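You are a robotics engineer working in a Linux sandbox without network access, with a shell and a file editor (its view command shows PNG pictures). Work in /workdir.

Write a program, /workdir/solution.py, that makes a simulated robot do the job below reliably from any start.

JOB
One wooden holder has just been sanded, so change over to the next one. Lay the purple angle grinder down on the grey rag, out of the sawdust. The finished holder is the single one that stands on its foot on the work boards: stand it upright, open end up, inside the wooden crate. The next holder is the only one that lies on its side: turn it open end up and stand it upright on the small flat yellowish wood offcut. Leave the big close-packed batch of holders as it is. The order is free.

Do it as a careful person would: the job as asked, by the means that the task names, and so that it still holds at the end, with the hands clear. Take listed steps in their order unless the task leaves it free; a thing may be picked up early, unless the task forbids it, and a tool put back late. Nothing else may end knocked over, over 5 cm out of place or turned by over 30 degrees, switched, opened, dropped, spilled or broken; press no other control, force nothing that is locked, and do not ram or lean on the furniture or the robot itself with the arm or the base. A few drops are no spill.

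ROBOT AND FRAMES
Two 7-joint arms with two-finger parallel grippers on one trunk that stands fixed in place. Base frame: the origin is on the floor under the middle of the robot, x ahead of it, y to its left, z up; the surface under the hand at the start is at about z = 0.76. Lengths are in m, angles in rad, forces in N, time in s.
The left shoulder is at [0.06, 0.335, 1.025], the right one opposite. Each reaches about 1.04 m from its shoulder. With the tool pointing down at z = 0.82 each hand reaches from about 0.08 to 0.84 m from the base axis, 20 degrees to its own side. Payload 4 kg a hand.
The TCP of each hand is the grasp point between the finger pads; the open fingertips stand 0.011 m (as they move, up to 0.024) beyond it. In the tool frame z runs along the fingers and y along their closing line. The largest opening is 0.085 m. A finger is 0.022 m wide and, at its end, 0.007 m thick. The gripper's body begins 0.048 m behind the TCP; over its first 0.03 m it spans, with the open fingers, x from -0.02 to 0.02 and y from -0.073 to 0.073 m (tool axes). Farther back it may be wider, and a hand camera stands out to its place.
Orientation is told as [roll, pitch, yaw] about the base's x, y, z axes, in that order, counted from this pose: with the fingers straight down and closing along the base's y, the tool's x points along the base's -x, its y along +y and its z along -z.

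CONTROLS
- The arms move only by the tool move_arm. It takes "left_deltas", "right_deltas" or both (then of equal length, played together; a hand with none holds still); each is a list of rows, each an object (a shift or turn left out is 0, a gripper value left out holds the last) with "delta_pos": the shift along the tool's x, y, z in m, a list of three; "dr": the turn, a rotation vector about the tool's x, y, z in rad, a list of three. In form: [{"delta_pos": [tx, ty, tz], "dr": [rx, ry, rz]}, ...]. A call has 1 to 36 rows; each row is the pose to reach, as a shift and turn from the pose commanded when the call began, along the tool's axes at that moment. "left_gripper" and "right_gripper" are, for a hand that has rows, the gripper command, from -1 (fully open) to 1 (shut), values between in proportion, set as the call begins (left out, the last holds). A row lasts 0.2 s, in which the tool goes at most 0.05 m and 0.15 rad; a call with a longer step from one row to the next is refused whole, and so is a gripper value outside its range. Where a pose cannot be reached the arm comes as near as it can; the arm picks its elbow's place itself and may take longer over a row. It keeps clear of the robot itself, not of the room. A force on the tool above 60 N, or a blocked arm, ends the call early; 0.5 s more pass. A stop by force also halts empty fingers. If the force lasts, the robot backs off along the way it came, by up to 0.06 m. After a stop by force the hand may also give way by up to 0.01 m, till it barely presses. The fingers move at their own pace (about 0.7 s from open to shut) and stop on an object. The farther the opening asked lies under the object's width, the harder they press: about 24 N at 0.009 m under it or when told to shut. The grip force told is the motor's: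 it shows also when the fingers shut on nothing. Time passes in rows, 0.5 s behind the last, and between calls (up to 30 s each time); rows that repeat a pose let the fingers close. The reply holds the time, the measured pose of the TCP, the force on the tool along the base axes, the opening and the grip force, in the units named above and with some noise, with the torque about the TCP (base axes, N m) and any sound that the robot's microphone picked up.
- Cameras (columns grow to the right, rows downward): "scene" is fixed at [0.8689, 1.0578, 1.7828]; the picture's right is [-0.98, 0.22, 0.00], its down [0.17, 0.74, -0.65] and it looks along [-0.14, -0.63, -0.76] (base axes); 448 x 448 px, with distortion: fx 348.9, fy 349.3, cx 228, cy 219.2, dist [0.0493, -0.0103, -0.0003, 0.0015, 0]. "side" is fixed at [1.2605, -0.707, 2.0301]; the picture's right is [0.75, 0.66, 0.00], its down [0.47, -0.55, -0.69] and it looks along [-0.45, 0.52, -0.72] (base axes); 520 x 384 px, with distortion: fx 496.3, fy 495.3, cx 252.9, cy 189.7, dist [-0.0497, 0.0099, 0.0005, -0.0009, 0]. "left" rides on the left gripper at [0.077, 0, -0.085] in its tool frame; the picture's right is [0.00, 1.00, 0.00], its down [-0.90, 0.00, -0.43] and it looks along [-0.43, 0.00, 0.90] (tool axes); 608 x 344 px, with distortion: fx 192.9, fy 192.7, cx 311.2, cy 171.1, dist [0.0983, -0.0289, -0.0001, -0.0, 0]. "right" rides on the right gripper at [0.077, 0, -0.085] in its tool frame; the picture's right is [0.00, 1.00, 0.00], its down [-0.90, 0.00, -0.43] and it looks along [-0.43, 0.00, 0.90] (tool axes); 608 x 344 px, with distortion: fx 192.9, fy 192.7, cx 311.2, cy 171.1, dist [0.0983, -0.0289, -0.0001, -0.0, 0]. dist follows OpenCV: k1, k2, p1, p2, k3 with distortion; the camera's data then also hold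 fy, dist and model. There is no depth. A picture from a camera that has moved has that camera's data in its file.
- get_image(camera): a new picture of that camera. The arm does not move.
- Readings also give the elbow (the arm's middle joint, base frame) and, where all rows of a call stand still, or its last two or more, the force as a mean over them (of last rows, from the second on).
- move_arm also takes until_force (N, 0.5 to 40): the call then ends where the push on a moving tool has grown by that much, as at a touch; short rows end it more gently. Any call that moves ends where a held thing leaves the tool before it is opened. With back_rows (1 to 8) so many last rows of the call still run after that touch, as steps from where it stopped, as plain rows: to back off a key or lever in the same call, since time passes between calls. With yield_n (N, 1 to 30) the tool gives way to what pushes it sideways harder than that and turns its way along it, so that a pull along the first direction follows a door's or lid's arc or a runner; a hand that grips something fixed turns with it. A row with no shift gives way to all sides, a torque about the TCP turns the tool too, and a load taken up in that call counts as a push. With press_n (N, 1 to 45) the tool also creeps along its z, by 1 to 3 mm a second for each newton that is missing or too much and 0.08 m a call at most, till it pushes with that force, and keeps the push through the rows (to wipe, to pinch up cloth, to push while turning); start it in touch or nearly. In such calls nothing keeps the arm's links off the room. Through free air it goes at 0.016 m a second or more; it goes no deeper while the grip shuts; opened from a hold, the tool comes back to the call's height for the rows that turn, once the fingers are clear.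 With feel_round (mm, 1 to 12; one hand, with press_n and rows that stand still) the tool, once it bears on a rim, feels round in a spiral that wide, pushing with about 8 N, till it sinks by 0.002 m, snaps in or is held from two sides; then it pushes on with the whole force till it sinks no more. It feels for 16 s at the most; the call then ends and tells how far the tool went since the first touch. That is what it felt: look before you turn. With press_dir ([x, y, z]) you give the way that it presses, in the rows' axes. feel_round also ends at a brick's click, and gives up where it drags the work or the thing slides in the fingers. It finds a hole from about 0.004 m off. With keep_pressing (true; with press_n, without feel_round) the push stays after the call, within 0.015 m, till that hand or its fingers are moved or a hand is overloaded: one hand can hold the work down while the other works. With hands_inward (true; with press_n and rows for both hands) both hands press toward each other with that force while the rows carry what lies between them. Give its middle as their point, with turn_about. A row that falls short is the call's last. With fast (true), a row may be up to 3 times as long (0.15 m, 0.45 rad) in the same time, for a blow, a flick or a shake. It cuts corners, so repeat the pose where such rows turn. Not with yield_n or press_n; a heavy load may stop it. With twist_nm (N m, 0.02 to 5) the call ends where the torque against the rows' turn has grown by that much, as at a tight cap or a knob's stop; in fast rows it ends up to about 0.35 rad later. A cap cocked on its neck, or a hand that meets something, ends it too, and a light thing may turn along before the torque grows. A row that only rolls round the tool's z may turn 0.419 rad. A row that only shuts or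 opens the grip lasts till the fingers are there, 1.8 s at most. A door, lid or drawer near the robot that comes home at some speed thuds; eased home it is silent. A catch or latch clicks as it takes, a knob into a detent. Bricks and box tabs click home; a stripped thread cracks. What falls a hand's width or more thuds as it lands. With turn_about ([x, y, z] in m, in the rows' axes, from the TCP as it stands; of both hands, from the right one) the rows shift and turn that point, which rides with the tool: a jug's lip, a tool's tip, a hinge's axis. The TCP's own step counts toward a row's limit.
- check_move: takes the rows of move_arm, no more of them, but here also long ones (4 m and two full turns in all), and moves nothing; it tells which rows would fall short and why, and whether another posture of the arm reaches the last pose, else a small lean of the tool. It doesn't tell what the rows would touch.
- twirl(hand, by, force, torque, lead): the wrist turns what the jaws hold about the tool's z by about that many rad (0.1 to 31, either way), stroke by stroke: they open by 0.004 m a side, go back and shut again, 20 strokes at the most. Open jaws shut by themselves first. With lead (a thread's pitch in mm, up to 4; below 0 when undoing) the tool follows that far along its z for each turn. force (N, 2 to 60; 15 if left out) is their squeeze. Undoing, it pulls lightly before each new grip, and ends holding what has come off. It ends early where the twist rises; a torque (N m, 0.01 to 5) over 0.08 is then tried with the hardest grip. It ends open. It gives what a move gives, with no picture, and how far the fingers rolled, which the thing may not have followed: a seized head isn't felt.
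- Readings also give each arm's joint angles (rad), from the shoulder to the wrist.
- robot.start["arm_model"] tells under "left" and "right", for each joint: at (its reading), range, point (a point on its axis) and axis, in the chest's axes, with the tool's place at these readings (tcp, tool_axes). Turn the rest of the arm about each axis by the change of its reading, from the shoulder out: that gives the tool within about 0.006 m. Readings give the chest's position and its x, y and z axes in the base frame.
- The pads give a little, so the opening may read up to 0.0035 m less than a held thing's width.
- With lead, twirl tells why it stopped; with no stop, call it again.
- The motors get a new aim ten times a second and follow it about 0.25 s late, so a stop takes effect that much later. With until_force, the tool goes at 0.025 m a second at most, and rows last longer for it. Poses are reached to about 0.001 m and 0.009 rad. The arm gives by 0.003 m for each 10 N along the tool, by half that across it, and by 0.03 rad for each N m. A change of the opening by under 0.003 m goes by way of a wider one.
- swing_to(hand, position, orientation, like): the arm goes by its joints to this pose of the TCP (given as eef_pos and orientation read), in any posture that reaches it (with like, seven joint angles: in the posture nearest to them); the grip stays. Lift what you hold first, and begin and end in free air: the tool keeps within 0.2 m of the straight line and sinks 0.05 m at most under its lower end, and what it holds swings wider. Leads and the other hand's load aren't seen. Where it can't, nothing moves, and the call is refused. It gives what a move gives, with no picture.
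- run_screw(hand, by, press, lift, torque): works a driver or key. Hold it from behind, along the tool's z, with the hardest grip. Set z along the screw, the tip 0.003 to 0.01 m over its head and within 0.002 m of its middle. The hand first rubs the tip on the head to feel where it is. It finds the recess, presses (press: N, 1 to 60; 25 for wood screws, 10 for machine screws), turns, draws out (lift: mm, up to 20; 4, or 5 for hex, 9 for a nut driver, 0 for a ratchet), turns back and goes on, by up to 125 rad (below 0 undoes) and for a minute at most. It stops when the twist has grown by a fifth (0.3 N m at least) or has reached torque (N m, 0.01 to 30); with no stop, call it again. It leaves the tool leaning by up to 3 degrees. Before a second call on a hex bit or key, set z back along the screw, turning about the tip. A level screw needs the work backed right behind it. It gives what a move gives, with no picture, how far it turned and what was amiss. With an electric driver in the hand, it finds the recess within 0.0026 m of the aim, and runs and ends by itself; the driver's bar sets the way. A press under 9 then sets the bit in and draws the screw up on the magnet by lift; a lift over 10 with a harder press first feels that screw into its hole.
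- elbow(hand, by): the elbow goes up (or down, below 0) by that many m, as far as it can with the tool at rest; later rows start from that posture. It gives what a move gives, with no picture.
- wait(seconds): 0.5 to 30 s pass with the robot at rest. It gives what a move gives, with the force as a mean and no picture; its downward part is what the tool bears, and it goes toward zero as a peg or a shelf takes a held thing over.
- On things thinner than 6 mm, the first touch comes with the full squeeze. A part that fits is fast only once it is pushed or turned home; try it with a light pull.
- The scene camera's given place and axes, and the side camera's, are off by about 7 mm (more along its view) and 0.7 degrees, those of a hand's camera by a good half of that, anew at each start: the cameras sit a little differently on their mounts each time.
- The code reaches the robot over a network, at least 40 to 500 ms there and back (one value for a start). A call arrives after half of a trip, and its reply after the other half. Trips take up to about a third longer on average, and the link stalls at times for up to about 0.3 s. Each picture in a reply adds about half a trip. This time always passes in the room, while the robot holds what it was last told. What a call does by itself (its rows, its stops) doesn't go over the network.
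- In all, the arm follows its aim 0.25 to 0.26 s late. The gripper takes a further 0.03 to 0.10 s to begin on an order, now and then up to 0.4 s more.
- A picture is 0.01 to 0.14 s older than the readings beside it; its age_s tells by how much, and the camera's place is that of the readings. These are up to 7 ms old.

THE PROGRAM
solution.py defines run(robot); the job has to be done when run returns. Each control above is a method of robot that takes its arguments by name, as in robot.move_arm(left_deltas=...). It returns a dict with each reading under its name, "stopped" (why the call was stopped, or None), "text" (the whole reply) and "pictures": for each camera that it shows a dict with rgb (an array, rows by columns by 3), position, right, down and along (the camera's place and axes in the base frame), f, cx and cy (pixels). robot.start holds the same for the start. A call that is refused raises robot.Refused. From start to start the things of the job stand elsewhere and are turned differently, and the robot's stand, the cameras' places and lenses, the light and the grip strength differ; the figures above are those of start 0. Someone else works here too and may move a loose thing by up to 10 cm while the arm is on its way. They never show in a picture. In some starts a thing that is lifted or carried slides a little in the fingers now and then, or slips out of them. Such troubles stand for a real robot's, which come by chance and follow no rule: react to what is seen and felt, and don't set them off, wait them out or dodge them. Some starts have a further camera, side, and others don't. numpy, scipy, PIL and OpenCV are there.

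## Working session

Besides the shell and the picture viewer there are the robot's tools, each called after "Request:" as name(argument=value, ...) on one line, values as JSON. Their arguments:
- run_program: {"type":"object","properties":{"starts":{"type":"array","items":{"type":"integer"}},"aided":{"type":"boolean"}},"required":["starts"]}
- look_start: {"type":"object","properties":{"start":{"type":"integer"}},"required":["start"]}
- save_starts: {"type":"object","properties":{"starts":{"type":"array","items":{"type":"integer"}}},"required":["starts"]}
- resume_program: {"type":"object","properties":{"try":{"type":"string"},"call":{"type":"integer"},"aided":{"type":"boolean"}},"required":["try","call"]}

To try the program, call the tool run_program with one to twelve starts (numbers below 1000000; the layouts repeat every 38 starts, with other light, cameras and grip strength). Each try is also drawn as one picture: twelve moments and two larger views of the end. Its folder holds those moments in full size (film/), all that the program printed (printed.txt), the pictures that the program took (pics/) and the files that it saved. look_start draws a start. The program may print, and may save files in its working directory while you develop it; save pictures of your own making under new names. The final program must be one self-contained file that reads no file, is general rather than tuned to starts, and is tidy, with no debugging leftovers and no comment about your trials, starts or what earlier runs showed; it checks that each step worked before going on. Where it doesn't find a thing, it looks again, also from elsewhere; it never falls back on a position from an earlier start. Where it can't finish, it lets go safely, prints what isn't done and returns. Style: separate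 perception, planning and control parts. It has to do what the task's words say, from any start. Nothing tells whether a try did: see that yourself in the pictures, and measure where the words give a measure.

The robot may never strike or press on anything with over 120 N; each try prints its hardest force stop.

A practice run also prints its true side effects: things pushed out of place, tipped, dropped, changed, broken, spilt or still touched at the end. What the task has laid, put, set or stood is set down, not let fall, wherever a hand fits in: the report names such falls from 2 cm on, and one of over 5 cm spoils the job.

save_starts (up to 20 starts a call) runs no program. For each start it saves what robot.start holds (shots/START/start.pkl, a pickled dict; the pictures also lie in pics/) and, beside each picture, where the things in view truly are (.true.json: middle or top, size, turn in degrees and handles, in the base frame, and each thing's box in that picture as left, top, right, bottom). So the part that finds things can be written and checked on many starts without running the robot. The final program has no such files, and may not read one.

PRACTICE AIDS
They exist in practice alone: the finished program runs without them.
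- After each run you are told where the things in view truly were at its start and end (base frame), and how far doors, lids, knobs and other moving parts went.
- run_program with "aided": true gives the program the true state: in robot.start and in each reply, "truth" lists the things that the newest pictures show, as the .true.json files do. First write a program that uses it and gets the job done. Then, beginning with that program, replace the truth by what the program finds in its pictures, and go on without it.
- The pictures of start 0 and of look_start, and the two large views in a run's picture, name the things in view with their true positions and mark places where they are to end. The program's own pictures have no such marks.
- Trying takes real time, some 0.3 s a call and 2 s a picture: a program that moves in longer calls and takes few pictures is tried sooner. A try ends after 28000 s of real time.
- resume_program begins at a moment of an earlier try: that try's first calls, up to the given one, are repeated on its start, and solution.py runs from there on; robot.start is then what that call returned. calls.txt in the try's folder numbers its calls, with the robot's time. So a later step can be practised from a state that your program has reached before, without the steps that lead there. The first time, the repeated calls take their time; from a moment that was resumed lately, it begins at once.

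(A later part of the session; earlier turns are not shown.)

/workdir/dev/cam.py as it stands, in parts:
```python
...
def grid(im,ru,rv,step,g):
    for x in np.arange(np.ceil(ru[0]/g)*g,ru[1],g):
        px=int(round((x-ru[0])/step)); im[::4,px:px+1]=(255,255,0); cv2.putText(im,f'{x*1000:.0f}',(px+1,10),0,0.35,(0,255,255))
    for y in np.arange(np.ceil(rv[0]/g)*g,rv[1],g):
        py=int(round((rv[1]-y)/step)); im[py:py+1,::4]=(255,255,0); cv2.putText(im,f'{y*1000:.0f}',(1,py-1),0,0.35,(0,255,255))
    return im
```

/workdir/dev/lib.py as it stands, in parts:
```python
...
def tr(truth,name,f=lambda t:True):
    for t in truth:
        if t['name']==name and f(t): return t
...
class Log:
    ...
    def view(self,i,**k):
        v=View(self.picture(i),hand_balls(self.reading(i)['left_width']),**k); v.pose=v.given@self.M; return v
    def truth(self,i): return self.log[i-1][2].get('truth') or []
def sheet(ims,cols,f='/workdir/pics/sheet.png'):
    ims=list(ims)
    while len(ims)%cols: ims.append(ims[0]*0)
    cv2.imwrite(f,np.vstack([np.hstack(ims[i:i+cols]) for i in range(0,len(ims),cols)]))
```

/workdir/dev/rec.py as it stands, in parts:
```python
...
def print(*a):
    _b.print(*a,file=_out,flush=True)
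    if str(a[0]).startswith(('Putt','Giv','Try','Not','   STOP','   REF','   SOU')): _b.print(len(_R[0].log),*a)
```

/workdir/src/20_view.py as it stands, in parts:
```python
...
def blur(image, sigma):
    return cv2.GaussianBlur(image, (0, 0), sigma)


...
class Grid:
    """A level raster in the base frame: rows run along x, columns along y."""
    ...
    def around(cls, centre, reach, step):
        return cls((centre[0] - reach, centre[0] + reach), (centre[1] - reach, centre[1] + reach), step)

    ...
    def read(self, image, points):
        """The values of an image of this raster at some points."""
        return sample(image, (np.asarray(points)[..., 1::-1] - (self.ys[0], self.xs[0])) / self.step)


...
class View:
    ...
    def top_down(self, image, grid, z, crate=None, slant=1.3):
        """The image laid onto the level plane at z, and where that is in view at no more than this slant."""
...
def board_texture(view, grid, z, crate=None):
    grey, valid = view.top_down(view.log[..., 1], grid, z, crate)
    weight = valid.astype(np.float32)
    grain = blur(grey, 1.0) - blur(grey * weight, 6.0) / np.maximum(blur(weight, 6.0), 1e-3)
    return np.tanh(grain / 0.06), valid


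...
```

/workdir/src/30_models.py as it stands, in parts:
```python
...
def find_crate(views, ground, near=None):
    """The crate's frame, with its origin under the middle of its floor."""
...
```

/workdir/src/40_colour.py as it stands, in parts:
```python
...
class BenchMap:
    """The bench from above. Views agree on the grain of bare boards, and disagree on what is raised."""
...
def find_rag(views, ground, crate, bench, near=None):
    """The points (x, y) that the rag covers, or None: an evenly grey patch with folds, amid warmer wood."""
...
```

View /workdir/pics/sheet.png

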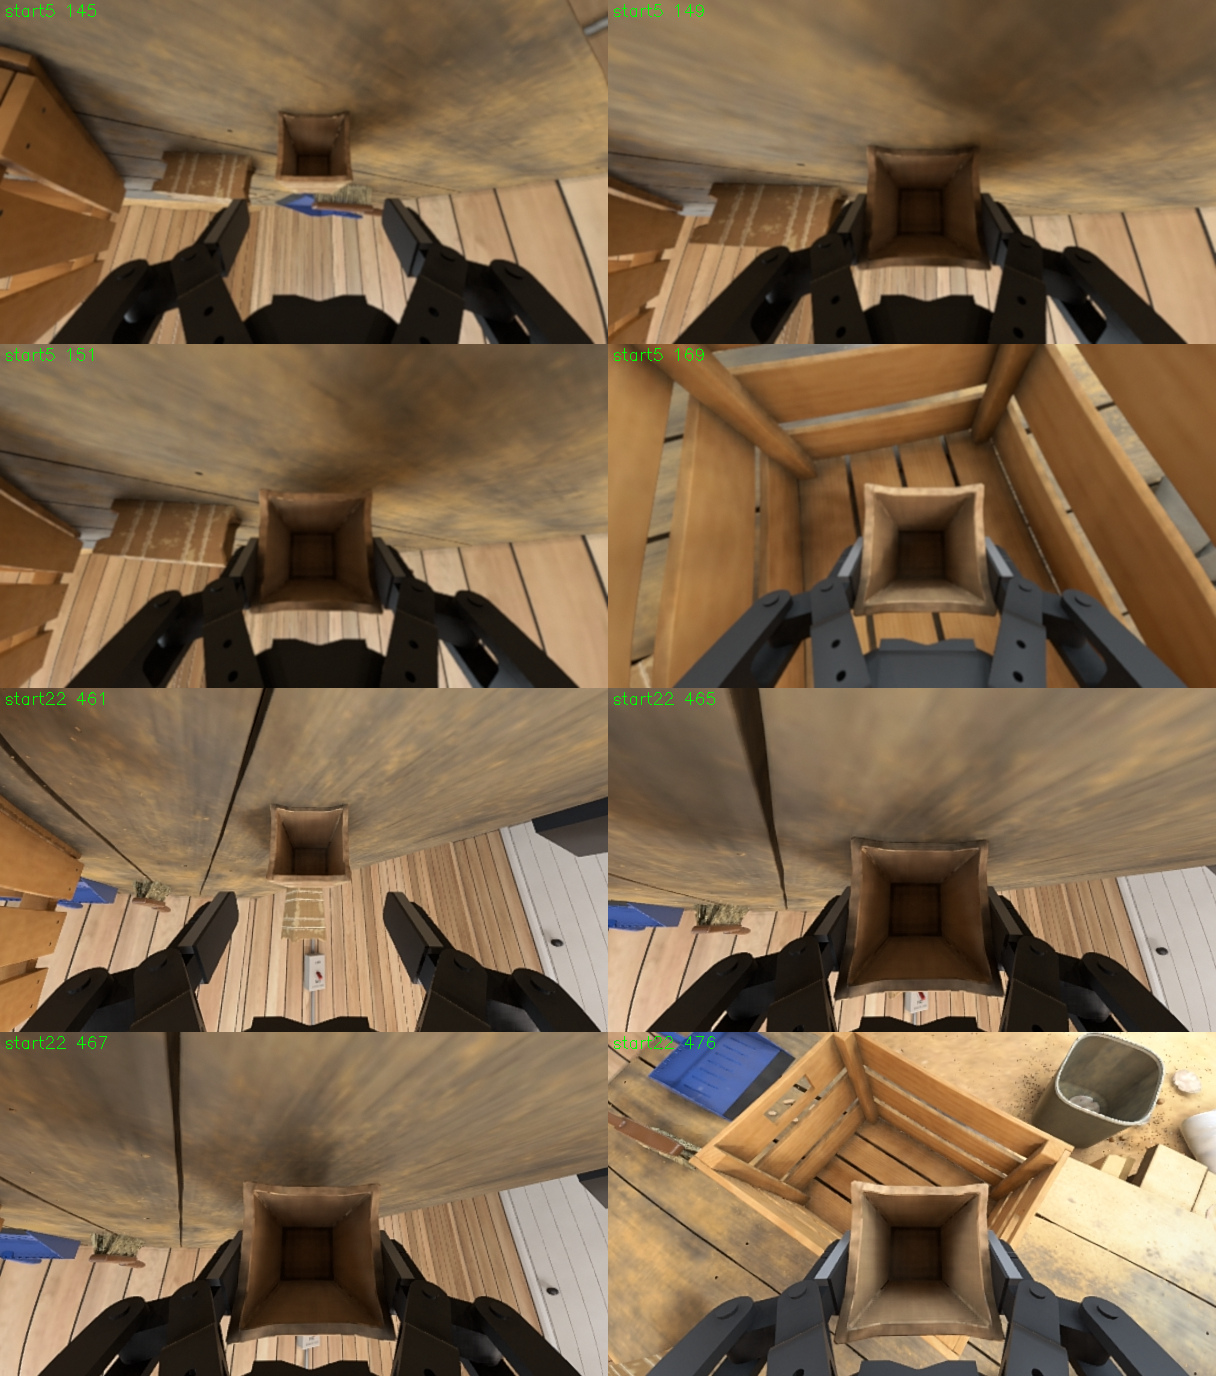

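```bash
cd /workdir && cat > dev/t_ragv.py <<'EOF'
import sys; sys.path.insert(0,'/workdir/dev')
from lib import *
L=Log('012_start5')
print(tr(L.start['truth'],'grey rag')); print(tr(L.start['truth'],'angle grinder'))
ims=[]
for i in (405,408,451,454):
    if i not in L.pics: i=min(L.pics,key=lambda j:abs(j-i))
    v=L.view(i); G=Grid((0.45,0.80),(-0.02,0.36),0.0008)
    im,valid=v.top_down(v.rgb.astype(np.float32),G,0.795,None,9)
    im=np.ascontiguousarray(im[...,::-1].clip(0,255)).astype(np.uint8)
    for n,c in (('grey rag',(0,255,0)),('angle grinder',(0,0,255))):
        t=tr(L.truth(i),n)
        if t: p=t['centre']; cv2.circle(im,(int((p[1]+0.02)/0.0008),int((p[0]-0.45)/0.0008)),4,c,-1); print(i,t)
    ims.append(im)
sheet(ims,2)
EOF
python3 dev/t_ragv.py; cat src/40_colour.py | sed -n 60,160p
```

```text
{'name': 'grey rag', 'centre': [0.6, 0.189, 0.795], 'corners': [[0.725, 0.086, 0.783], [0.636, 0.28, 0.808], [0.539, 0.269, 0.812], [0.511, 0.043, 0.784]], 'top_z': 0.827}
{'name': 'angle grinder', 'centre': [0.764, -0.037, 0.816], 'size': [0.291, 0.072, 0.077], 'yaw': -4.0, 'tilt': 97, 'foot_top_z': [0.767, 0.865]}
405 {'name': 'grey rag', 'centre': [0.6, 0.189, 0.795], 'corners': [[0.725, 0.086, 0.783], [0.636, 0.28, 0.808], [0.539, 0.269, 0.812], [0.511, 0.043, 0.784]], 'top_z': 0.827}
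405 {'name': 'angle grinder', 'centre': [0.569, -0.01, 0.816], 'size': [0.291, 0.072, 0.077], 'yaw': -5.0, 'tilt': 97, 'foot_top_z': [0.767, 0.865]}
408 {'name': 'grey rag', 'centre': [0.6, 0.189, 0.795], 'corners': [[0.725, 0.086, 0.783], [0.636, 0.28, 0.808], [0.539, 0.269, 0.812], [0.511, 0.043, 0.784]], 'top_z': 0.827}
408 {'name': 'angle grinder', 'centre': [0.569, -0.01, 0.816], 'size': [0.291, 0.072, 0.077], 'yaw': -5.0, 'tilt': 97, 'foot_top_z': [0.767, 0.865]}
454 {'name': 'grey rag', 'centre': [0.6, 0.19, 0.79], 'corners': [[0.725, 0.089, 0.783], [0.662, 0.268, 0.796], [0.54, 0.268, 0.815], [0.511, 0.042, 0.784]], 'top_z': 0.822}
454 {'name': 'angle grinder', 'centre': [0.605, 0.15, 0.817], 'size': [0.291, 0.072, 0.077], 'yaw': 47.0, 'tilt': 97, 'foot_top_z': [0.767, 0.866]}
454 {'name': 'grey rag', 'centre': [0.6, 0.19, 0.79], 'corners': [[0.725, 0.089, 0.783], [0.662, 0.268, 0.796], [0.54, 0.268, 0.815], [0.511, 0.042, 0.784]], 'top_z': 0.822}
454 {'name': 'angle grinder', 'centre': [0.605, 0.15, 0.817], 'size': [0.291, 0.072, 0.077], 'yaw': 47.0, 'tilt': 97, 'foot_top_z': [0.767, 0.866]}
    rim = GRINDER_PAD + GRINDER_PAD_RADIUS * np.stack([np.cos(angles), 0 * angles, np.sin(angles)], -1)
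    poses = Pose.stack([body @ Pose(R=turn([roll, 0, 0])) for roll in angles])
    red = sum(sample(blur(view.grinder_colours[..., 2], 3), view.project(poses.place(rim))).sum(1)
              for view in views)
    return poses[np.argmax(red)]


def find_grinder(views, ground, near=None, crate=None):
    grid = search_grid(near, 0.30, 0.005)
    z = ground + GRINDER_LYING_HEIGHT
    layers = [view.top_down(view.grinder_colours[..., 0], grid, z, crate, 2.5) for view in views]
    purple = sum(colour * valid for colour, valid in layers) / (sum(valid for _, valid in layers) + 0.5)
    middle = grid.at(*np.unravel_index(np.argmax(blur(purple, 5)), purple.shape))

    def pose_of(x, y, yaw):
        return flat_pose(x, y, z, yaw)

    starts = [(*(middle - (GRINDER_SEAM + GRINDER_NECK) / 2 * level(yaw)[:2]), yaw) for yaw in deg(np.arange(0, 360, 10))]
    start = starts[np.argmax(GRINDER_BODY.score(views, Pose.stack([pose_of(*start) for start in starts]), crate))]
    body = GRINDER_BODY.refine(views, pose_of, start, (0.008, 0.008, 0.08), crate)
    return Sighting(with_pad(views, body.pose), body.score)


def disc(radius, grid):
    size = 2 * int(radius / grid.step) + 1
    return cv2.getStructuringElement(cv2.MORPH_ELLIPSE, (size, size))


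def disc_mean(image, radius, grid):
    kernel = disc(radius, grid).astype(np.float32)
    return cv2.filter2D(image.astype(np.float32), -1, kernel / kernel.sum())


def filled_hull(mask):
    hull = np.zeros(mask.shape, np.uint8)
    if mask.any():
        cv2.fillConvexPoly(hull, cv2.convexHull(np.argwhere(mask)[:, ::-1].astype(np.int32)), 1)
    return hull > 0


class BenchMap:
    """The bench from above. Views agree on the grain of bare boards, and disagree on what is raised."""

    def __init__(self, views, ground, crate):
        self.grid = grid = Grid(*BENCH, 0.004)
        grain, valid = map(np.array, zip(*(board_texture(view, grid, ground, crate) for view in views)))
        grain, count = grain * valid, valid.sum(0)
        power = np.sum(grain ** 2, 0) / count.clip(1)
        shared = (grain.sum(0) ** 2 - count * power) / (count * (count - 1)).clip(1)
        spread = np.where(count > 1, power - shared, 0)
        self.raised = ramp(blur(spread, 2), 0.08, 0.25)
        flat = blur(shared, 6) > 0.6 * blur(power, 6) + 0.01
        self.top = filled_hull(cv2.erode(flat.astype(np.uint8), disc(0.02, grid)) > 0)
        self.inwards = grid.step * cv2.distanceTransform(np.pad(self.top, 1).astype(np.uint8), cv2.DIST_L2, 5)[1:-1, 1:-1]
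        bare = disc_mean((self.raised > 0.5) | (count < 2) | ~self.top, 0.07, grid) < 0.06
        self.bare = grid.at(*(8 * np.argwhere(bare[::8, ::8]).T))    # places (x, y) with nothing close by

    def margin(self, points):
        """How far these points lie inside the edges of the bench."""
        return self.grid.read(self.inwards, points)


def greyness(views, grid, ground, crate):
    """Blue against green from above, chiefly from the nearest view, and where that is known."""
    z = ground + 0.012
    total, weights = 0.0, 1e-6
    for view in views:
        log, valid = view.top_down(view.log, grid, z, crate, 1.8)
        weight = valid * (log[..., 1] < np.log(260)) / np.sum((grid.points(z) - view.pose.p) ** 2, -1) ** 3
        total, weights = total + weight * (log[..., 2] - log[..., 1]), weights + weight
    known = weights > 1e-3
    return np.where(known, total / weights, np.median((total / weights)[known])).astype(np.float32), known


def find_rag(views, ground, crate, bench, near=None):
    """The points (x, y) that the rag covers, or None: an evenly grey patch with folds, amid warmer wood."""
    grid = bench.grid
    grey, known = greyness(views, grid, ground, crate)
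    ring = [(0.16 * level(a)[:2] / grid.step).round().astype(int) for a in np.arange(12) * np.pi / 6]
    smooth = blur(grey, 5)
    wood = np.median([np.roll(smooth, offset, (0, 1)) for offset in ring], 0)
    mottle = np.sqrt(np.maximum(blur(grey ** 2, 3) - blur(grey, 3) ** 2, 0))
    cloth = ramp(grey - wood, 0.02, 0.07) * ramp(grey - wood, 0.26, 0.20) * ramp(mottle, 0.06, 0.03)
    if near is None:
        score = disc_mean(cloth * bench.top * (0.3 + 0.7 * bench.raised), 0.07, grid)
    else:
        score = disc_mean(cloth * known, 0.09, grid) / disc_mean(known, 0.09, grid).clip(0.4)
        score *= gap(grid.points(0), near) < 0.13
    seed = np.unravel_index(np.argmax(score), score.shape)
    if score[seed] < 0.25:
        return None
    away = gap(grid.points(0), grid.at(*seed))
    contrast = np.median(grey[(away < 0.09) & (cloth * known > 0.2)]) - wood[seed]
    alike = (np.abs((blur(grey, 0.7) - wood[seed]) / contrast - 1.15) < 0.65) & (away < 0.16) & known
    alike = cv2.morphologyEx(alike.astype(np.uint8), cv2.MORPH_CLOSE, disc(0.005, grid))
    covered = ~known & (away < 0.07)
    labels = cv2.connectedComponents(cv2.morphologyEx(alike | covered, cv2.MORPH_OPEN, disc(0.022, grid)))[1]
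    core = labels[(away < 0.05) & (labels > 0)]
    if not len(core):
        return None
    return grid.at(*np.nonzero(filled_hull(labels == np.bincount(core).argmax())))
```

View /workdir/pics/sheet.png

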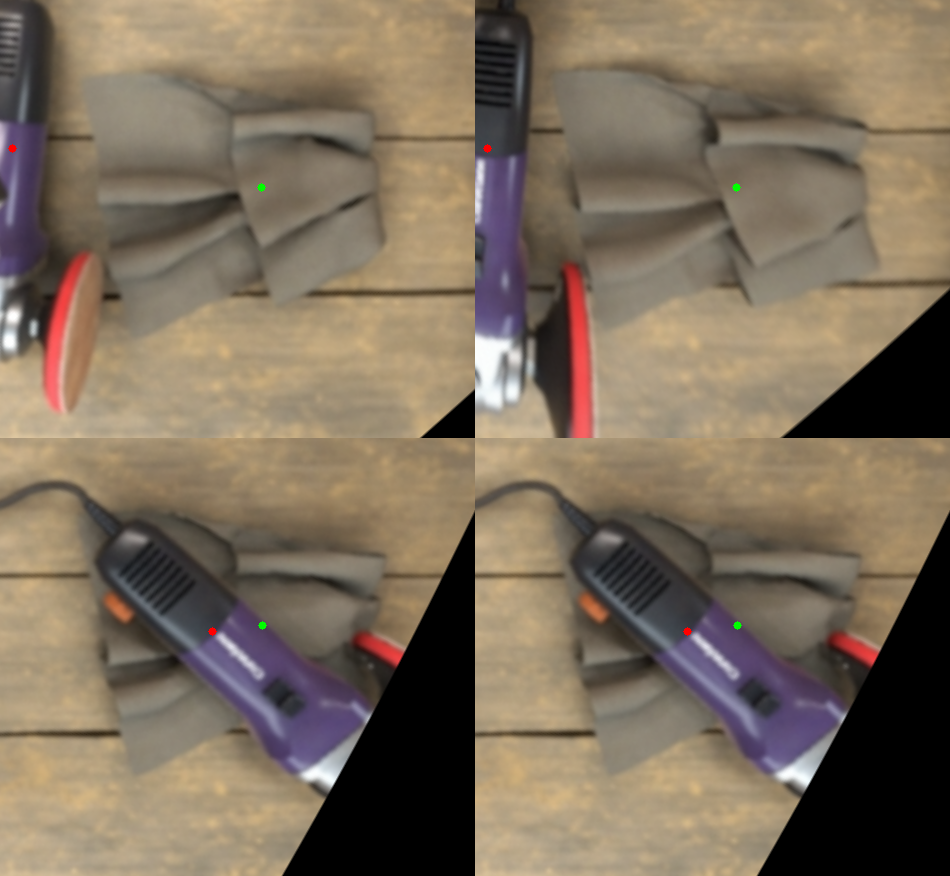

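```bash
cd /workdir && cat src/20_view.py | sed -n 1,150p; sed -n 1,58p src/40_colour.py
```

```text
# =============================================================================
# Perception: cameras
# =============================================================================

BENCH = ((0.20, 1.30), (-0.30, 1.10))     # the x and y range that is searched
FAR = 9.0
BENCH_HEIGHTS = np.arange(0.745, 0.815, 0.005)
CAMERA_IN_TOOL = Pose((0.077, 0.0, -0.085),
                      np.column_stack([(0, 1, 0), unit((-0.903, 0, -0.429)), unit((-0.429, 0, 0.903))]))
# Log RGB to brightness, blue against red, and green against both; colour edges count more.
EDGE_COLOURS = np.array([[1 / 3, -1.0, -1.5], [1 / 3, 0.0, 3.0], [1 / 3, 1.0, -1.5]], np.float32)


def blur(image, sigma):
    return cv2.GaussianBlur(image, (0, 0), sigma)


def sample(image, pixels, method=cv2.INTER_LINEAR):
    """Look-up of an array (..., 2) of pixel places."""
    shape = pixels.shape[:-1]
    flat = pixels.reshape(-1, 2).astype(np.float32)
    count = len(flat)
    flat = np.pad(flat, ((0, -count % 256), (0, 0))).reshape(-1, 256, 2)
    values = cv2.remap(image, flat, None, method)
    return values.reshape((-1,) + image.shape[2:])[:count].reshape(shape + image.shape[2:])


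def line_features(channels):
    """Per pixel: the structure tensor (for edges) and the curvature of paleness (for grooves)."""
    gx, gy = (cv2.Sobel(channels, -1, *order, scale=1 / 8) for order in ((1, 0), (0, 1)))
    pale = blur(channels[..., 0] + 0.5 * channels[..., 1], 0.8)
    bends = [cv2.Sobel(pale, -1, *order, scale=-1 / 4) for order in ((2, 0), (1, 1), (0, 2))]
    tensor = [cv2.transform(product, np.ones((1, 3))) for product in (gx * gx, gx * gy, gy * gy)]
    return np.stack(tensor, -1), np.stack(bends, -1)


def line_response(features, nx, ny, groove):
    """0 to 1 for an edge or a pale groove that runs across the direction (nx, ny)."""
    xx, xy, yy = np.moveaxis(features, -1, 0)
    across = xx * (nx * nx) + xy * (2 * nx * ny) + yy * (ny * ny)
    along = xx + yy - across
    if groove:
        strength = np.maximum(across - np.abs(along), -0.01)
        return strength / (np.abs(strength) + 0.02)
    strength = np.maximum(np.sqrt(np.maximum(across, 0)) - 1.5 * np.sqrt(np.maximum(along, 0)), 0)
    return strength / (strength + 0.04)


class Grid:
    """A level raster in the base frame: rows run along x, columns along y."""

    def __init__(self, xs, ys, step):
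        self.step = step
        self.xs, self.ys = np.arange(*xs, step), np.arange(*ys, step)

    @classmethod
    def around(cls, centre, reach, step):
        return cls((centre[0] - reach, centre[0] + reach), (centre[1] - reach, centre[1] + reach), step)

    def points(self, z):
        x, y = np.meshgrid(self.xs, self.ys, indexing="ij")
        return np.stack([x, y, np.full_like(x, z)], -1)

    def at(self, row, column):
        return np.stack([self.xs[0] + self.step * np.asarray(row),
                         self.ys[0] + self.step * np.asarray(column)], -1)

    def read(self, image, points):
        """The values of an image of this raster at some points."""
        return sample(image, (np.asarray(points)[..., 1::-1] - (self.ys[0], self.xs[0])) / self.step)


def hidden_by(crate, eye, points):
    """Whether the crate's walls lie between the eye and these points."""
    eye, points = crate.local(eye), crate.local(points)
    sight = eye - points
    sight[np.abs(sight) < 1e-9] = 1e-9
    low, high = np.r_[-CRATE_HALF, 0.0], np.r_[CRATE_HALF, CRATE_HEIGHT]
    a, b = (low - points) / sight, (high - points) / sight
    enter, leave = np.minimum(a, b).max(-1), np.maximum(a, b).min(-1)
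    leaves_by_top = np.isclose(leave, b[..., 2])
    return (enter < leave) & (leave > 0) & (enter < 1) & ~((enter < 0) & leaves_by_top)


class View:
    """One picture with its camera. `hand` are the balls of the hand that carries the camera."""

    def __init__(self, picture, hand):
        self.rgb = np.asarray(picture["rgb"], np.float32)
        self.given = Pose(picture["position"], np.column_stack(
            [picture["right"], picture["down"], picture["along"]]))
        self.pose = self.given
        self.focal = np.array([picture["f"], picture.get("fy", picture["f"])])
        self.centre = np.array([picture["cx"], picture["cy"]])
        self.dist = np.asarray(picture.get("dist", np.zeros(5)), float)
        self.free_range = np.pad(np.full(np.subtract(self.rgb.shape[:2], 6), FAR, np.float32), 3)
        self._screen(CAMERA_IN_TOOL.local(hand[:, :3]), hand[:, 3])
        self.log = np.log(blur(self.rgb, 0.6) + 12)
        self.channels = self.log @ EDGE_COLOURS
        self.lines = line_features(self.channels)

    @cached_property
    def coarse(self):
        """The same view at half the resolution, in which lines are found from farther off."""
        view = copy.copy(self)
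        view.free_range = self.free_range[::2, ::2].copy()
        view.channels = cv2.resize(blur(self.channels, 1.0), None, fx=0.5, fy=0.5, interpolation=cv2.INTER_AREA)
        view.focal, view.centre = self.focal / 2, (self.centre - 0.5) / 2
        view.lines = line_features(view.channels)
        return view

    @cached_property
    def markings(self):
        """Per pixel: how much paler or darker it is than its surroundings, finely and coarsely."""
        light = self.channels[..., 0]
        return np.stack([np.tanh((blur(light, size) - blur(light, 3 * size)) / 0.08) for size in (1.3, 4.0)], -1)

    @cached_property
    def grinder_colours(self):
        return grinder_colours(self)

    def _screen(self, centres, radii):
        """Notes for each pixel how far the camera sees before one of these balls, in its frame, is in the way."""
        size = self.rgb.shape[1::-1]
        rays = self._rays(np.stack(np.meshgrid(*map(np.arange, size)), -1)[::2, ::2])
        rays /= np.linalg.norm(rays, axis=-1, keepdims=True)
        reach = np.full(rays.shape[:2], FAR, np.float32)
        for centre, radius in zip(centres, radii + 0.007):
            distance = np.linalg.norm(centre)
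            if centre[2] > 0 and distance > radius:
                reach[(rays @ centre > np.sqrt(distance ** 2 - radius ** 2)) & (reach > distance)] = distance
        self.free_range = np.minimum(self.free_range, cv2.resize(reach, size, interpolation=cv2.INTER_NEAREST))
        self.free = (self.free_range >= FAR).astype(np.float32)

    def screened(self, balls):
        """The same view without what lies behind these balls."""
        view = copy.copy(self)
        view._screen(self.pose.local(balls[:, :3]), balls[:, 3])
        return view

    def _rays(self, pixels):
        bent = (np.asarray(pixels, float) - self.centre) / self.focal
        xy = bent
        for _ in range(12):
            xy = xy + 0.8 * (bent - self._bend(xy))
        return np.concatenate([xy, np.ones_like(xy[..., :1])], -1)

    def _bend(self, xy):


# =============================================================================
# Perception: grinder, rag and bare boards, by colour and parallax
# =============================================================================

def ramp(value, zero, one):
    return np.clip((value - zero) / (one - zero), 0, 1)


def grinder_colours(view):
    """Per pixel: how purple, how black or purple, and how red it is, against the wood all round."""
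    wood = np.median(view.channels[::4, ::4][view.free[::4, ::4] > 0.5], 0)
    light, blue, green = np.moveaxis(view.channels - wood, -1, 0)
    purple = ramp(blue, 0.30, 0.45) * ramp(green, -0.35, -0.60) * ramp(green + 0.4 * blue, -0.05, -0.25)
    body = np.maximum(purple, ramp(blue, 0.2, 0.35) * ramp(light, -0.3, -0.6))
    red = ramp(blue, 0.0, -0.2) * ramp(green, -0.8, -1.3)
    return blur(np.stack([purple, body, red], -1).astype(np.float32), 0.8)


class GrinderBody(Model):
    """A round body, purple in front and black behind, told from what lies beside and beyond it."""

    track_steps = (0.012, 0.012, 0.08)

    def __init__(self):
        rows = []    # along the axis, beside it as seen, the weights of purple and of body
        for along in np.arange(GRINDER_TAIL + 0.014, GRINDER_NECK - 0.004, 0.008):
            purple = 1.0 if along > GRINDER_SEAM else -1.0
            for side in (-1, 1):
                rows += [(along, side * share * GRINDER_RADIUS, purple / 2, 0.5) for share in (0.5, 0.88)]
                if along < 0.05:
                    rows.append((along, side * 1.15 * GRINDER_RADIUS, -0.5, -0.7))
        for beside in np.linspace(-0.02, 0.02, 6):
            rows += [(GRINDER_NECK + 0.006, beside, -1, 0), (GRINDER_TAIL - 0.008, beside, 0, -0.5)]
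        self.along, self.beside, *weights = np.array(rows).T
        self.weights = np.transpose(weights)
        self.worth = np.maximum(self.weights.sum(1), self.weights[:, 1]).clip(0)
        self.doubt = 0.15 * self.worth.sum()

    def evidence(self, view, poses, crate):
        centres = poses.place(np.outer(self.along, (1, 0, 0)))
        axis = poses.R[:, None, :, 0]
        across = np.cross(axis, view.pose.p - centres)
        across /= np.linalg.norm(across, axis=-1, keepdims=True)
        bulge = np.sqrt(np.maximum(GRINDER_RADIUS ** 2 - self.beside ** 2, 0))
        points = centres + self.beside[:, None] * across + bulge[:, None] * np.cross(across, axis)
        pixels = view.project(points)
        weight = view.sees(points, pixels, crate)
        response = np.sum(sample(view.grinder_colours, pixels)[..., :2] * self.weights, -1)
        return np.sum(response * weight, 1), weight @ self.worth


GRINDER_BODY = GrinderBody()


def with_pad(views, body):
    """The grinder's frame, rolled about its axis to where the red rim of the pad shows."""
```

```bash
cd /workdir && cat > dev/t_ragm.py <<'EOF'
import sys; sys.path.insert(0,'/workdir/dev')
from lib import *
for run in ['012_start2','012_start4','012_start5','012_start22','011_start0','010_start1']:
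    L=Log(run); V=[L.view(i) for i in L.pics[:8]]
    crate=find_crate(V,L.z).pose; B=BenchMap(V,L.z,crate); rag=find_rag(V,L.z,crate,B)
    T=sum((L.truth(i) for i in L.pics[:8]),[]); t=np.array(tr(T,'grey rag')['centre'][:2])
    w=B.grid.read(B.raised,rag)
    # height by plane sweep
    G=Grid.around(rag.mean(0),0.16,0.004); hs=np.arange(0,0.05,0.005); costs=[]
    for h in hs:
        g,valid=map(np.array,zip(*(board_texture(v,G,L.z+h,crate) for v in V)))
        g=g*valid; n=valid.sum(0).clip(1); m=g.sum(0)/n
        costs.append(blur((((g-m)*valid)**2).sum(0)/n,4))
    H=hs[np.argmin(costs,0)].astype(np.float32); hh=G.read(H,rag)+0.004
    print(run,'plain',np.round((rag.mean(0)-t)*1000),'raised',np.round((np.average(rag,0,w+0.1)-t)*1000),'height',np.round((np.average(rag,0,hh)-t)*1000),hh.mean().round(3))
EOF
python3 dev/t_ragm.py; sed -n 150,257p src/20_view.py
```

```text
012_start2 plain [  6. -27.] raised [7. 5.] height [ -4. -25.] 0.027
012_start4 plain [  5. -33.] raised [  7. -16.] height [ -0. -18.] 0.023
012_start5 plain [  6. -31.] raised [ 6. -1.] height [ -5. -31.] 0.027
012_start22 plain [  5. -29.] raised [ 6. -8.] height [ -1. -15.] 0.023
011_start0 plain [  5. -30.] raised [ 7. -1.] height [ -5. -26.] 0.027
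010_start1 plain [  6. -31.] raised [8. 3.] height [ -3. -28.] 0.026
    def _bend(self, xy):
        k1, k2, p1, p2, k3 = self.dist.tolist()
        x, y = xy[..., 0], xy[..., 1]
        r2 = np.minimum(x * x + y * y, 3.2)
        gain = 1 + r2 * (k1 + r2 * (k2 + r2 * k3))
        return np.stack([x * gain + 2 * p1 * x * y + p2 * (r2 + 2 * x * x),
                         y * gain + 2 * p2 * x * y + p1 * (r2 + 2 * y * y)], -1)

    def project(self, points):
        q = self.pose.local(points).astype(np.float32)
        xy = np.clip(q[..., :2] / np.maximum(q[..., 2:], 1e-4), -4, 4)
        pixels = self._bend(xy) * self.focal.astype(np.float32) + self.centre.astype(np.float32)
        pixels[q[..., 2] < 0.01] = -100
        return pixels

    def sees(self, points, pixels, crate=None):
        """A weight for each point: 0 where it is hidden, and less for a far one than for a near one."""
        distance = np.linalg.norm(points - self.pose.p, axis=-1)
        weight = (sample(self.free_range, pixels, cv2.INTER_NEAREST) > distance) * np.minimum(1, 0.35 / distance)
        return weight if crate is None else weight * ~hidden_by(crate, self.pose.p, points)

    def top_down(self, image, grid, z, crate=None, slant=1.3):
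        """The image laid onto the level plane at z, and where that is in view at no more than this slant."""
        points = grid.points(z)
        pixels = self.project(points)
        valid = (sample(self.free, pixels) > 0.99) & (gap(points, self.pose.p) < slant * (self.pose.p[2] - z))
        if crate is not None:
            valid[valid] = ~hidden_by(crate, self.pose.p, points[valid])
        return sample(image, pixels), valid


def board_texture(view, grid, z, crate=None):
    grey, valid = view.top_down(view.log[..., 1], grid, z, crate)
    weight = valid.astype(np.float32)
    grain = blur(grey, 1.0) - blur(grey * weight, 6.0) / np.maximum(blur(weight, 6.0), 1e-3)
    return np.tanh(grain / 0.06), valid


def rough_bench_height(views):
    """The height at which the views agree best on the grain of the boards."""
    grid = Grid(*BENCH, 0.005)
    agreement = []
    for z in BENCH_HEIGHTS:
        layers = np.array([np.multiply(*board_texture(view, grid, z)) for view in views])
        agreement.append(np.sum(layers.sum(0) ** 2) / np.sum(layers ** 2))
    return float(BENCH_HEIGHTS[np.argmax(agreement)])


def match_boards(views, z, search):
    """Patches of the boards found in two views: (view, view, place in the one, in the other)."""
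    grid, half = Grid(*BENCH, 0.002), 16
    layers = [board_texture(view, grid, z) for view in views]
    outer = half + search
    whole = [cv2.erode(valid.astype(np.uint8), np.ones((2 * half + 7,) * 2), borderValue=0) > 0
             for _, valid in layers]
    matches = []
    for a, b in itertools.combinations(range(len(views)), 2):
        both = (whole[a] & whole[b])[outer:-outer:half, outer:-outer:half]
        found = []
        for row, column in np.argwhere(both) * half + outer:
            patch = layers[a][0][row - half:row + half + 1, column - half:column + half + 1]
            area = layers[b][0][row - outer:row + outer + 1, column - outer:column + outer + 1]
            fit = cv2.matchTemplate(area, patch, cv2.TM_CCOEFF_NORMED)
            r, c = np.unravel_index(np.argmax(fit), fit.shape)
            if fit[r, c] < 0.7 or min(r, c) == 0 or max(r, c) == 2 * search:
                continue
            peak = fit[r - 1:r + 2, c - 1:c + 2]
            mixed = (peak[0, 0] + peak[2, 2] - peak[0, 2] - peak[2, 0]) / 4
            bend = -np.array([[peak[0, 1] + peak[2, 1] - 2 * peak[1, 1], mixed],
                              [mixed, peak[1, 0] + peak[1, 2] - 2 * peak[1, 1]]])
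            if np.linalg.eigvalsh(bend)[0] < 0.015:
                continue
            step = np.linalg.solve(bend, [(peak[2, 1] - peak[0, 1]) / 2, (peak[1, 2] - peak[1, 0]) / 2])
            found.append((row, column, row + r - search + step[0], column + c - search + step[1]))
        if found:
            found = np.array(found).T
            rays = [view.pose.local(np.column_stack([grid.at(*place), np.full(found.shape[1], z)]))
                    for view, place in ((views[a], found[:2]), (views[b], found[2:]))]
            matches.append((views[a], views[b], *rays))
    return matches


def calibrate(views):
    """Finds how the hand's camera really sits on its mount, and the height of the boards.

    Both follow from making the grain of the boards coincide in all views."""
    def mount_of(v):
        return Pose(v[:3], turn(v[3:6]))

    def on_boards(view, rays, v):
        camera = view.given @ mount_of(v)
        rays = rays @ camera.R.T
        return camera.p[:2] + rays[:, :2] * ((v[6] - camera.p[2]) / rays[:, 2:])

    def misfit(v, matches):
        gaps = [(on_boards(a, rays_a, v) - on_boards(b, rays_b, v)).ravel() / 0.001
                for a, b, rays_a, rays_b in matches]
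        return np.concatenate(gaps + [v[:3] / 0.003, v[3:6] / 0.006])

    v = np.r_[np.zeros(6), rough_bench_height(views)]
    for search, softness in ((8, 2.0), (3, 0.6)):
        matches = match_boards(views, v[6], search)
        if sum(len(match[2]) for match in matches) < 40:
            raise Trouble("too little of the boards is in view")
        v = least_squares(misfit, v, args=(matches,), loss="cauchy", f_scale=softness, x_scale=0.003).x
        for view in views:
            view.pose = view.given @ mount_of(v)
    return mount_of(v), float(v[6])
```

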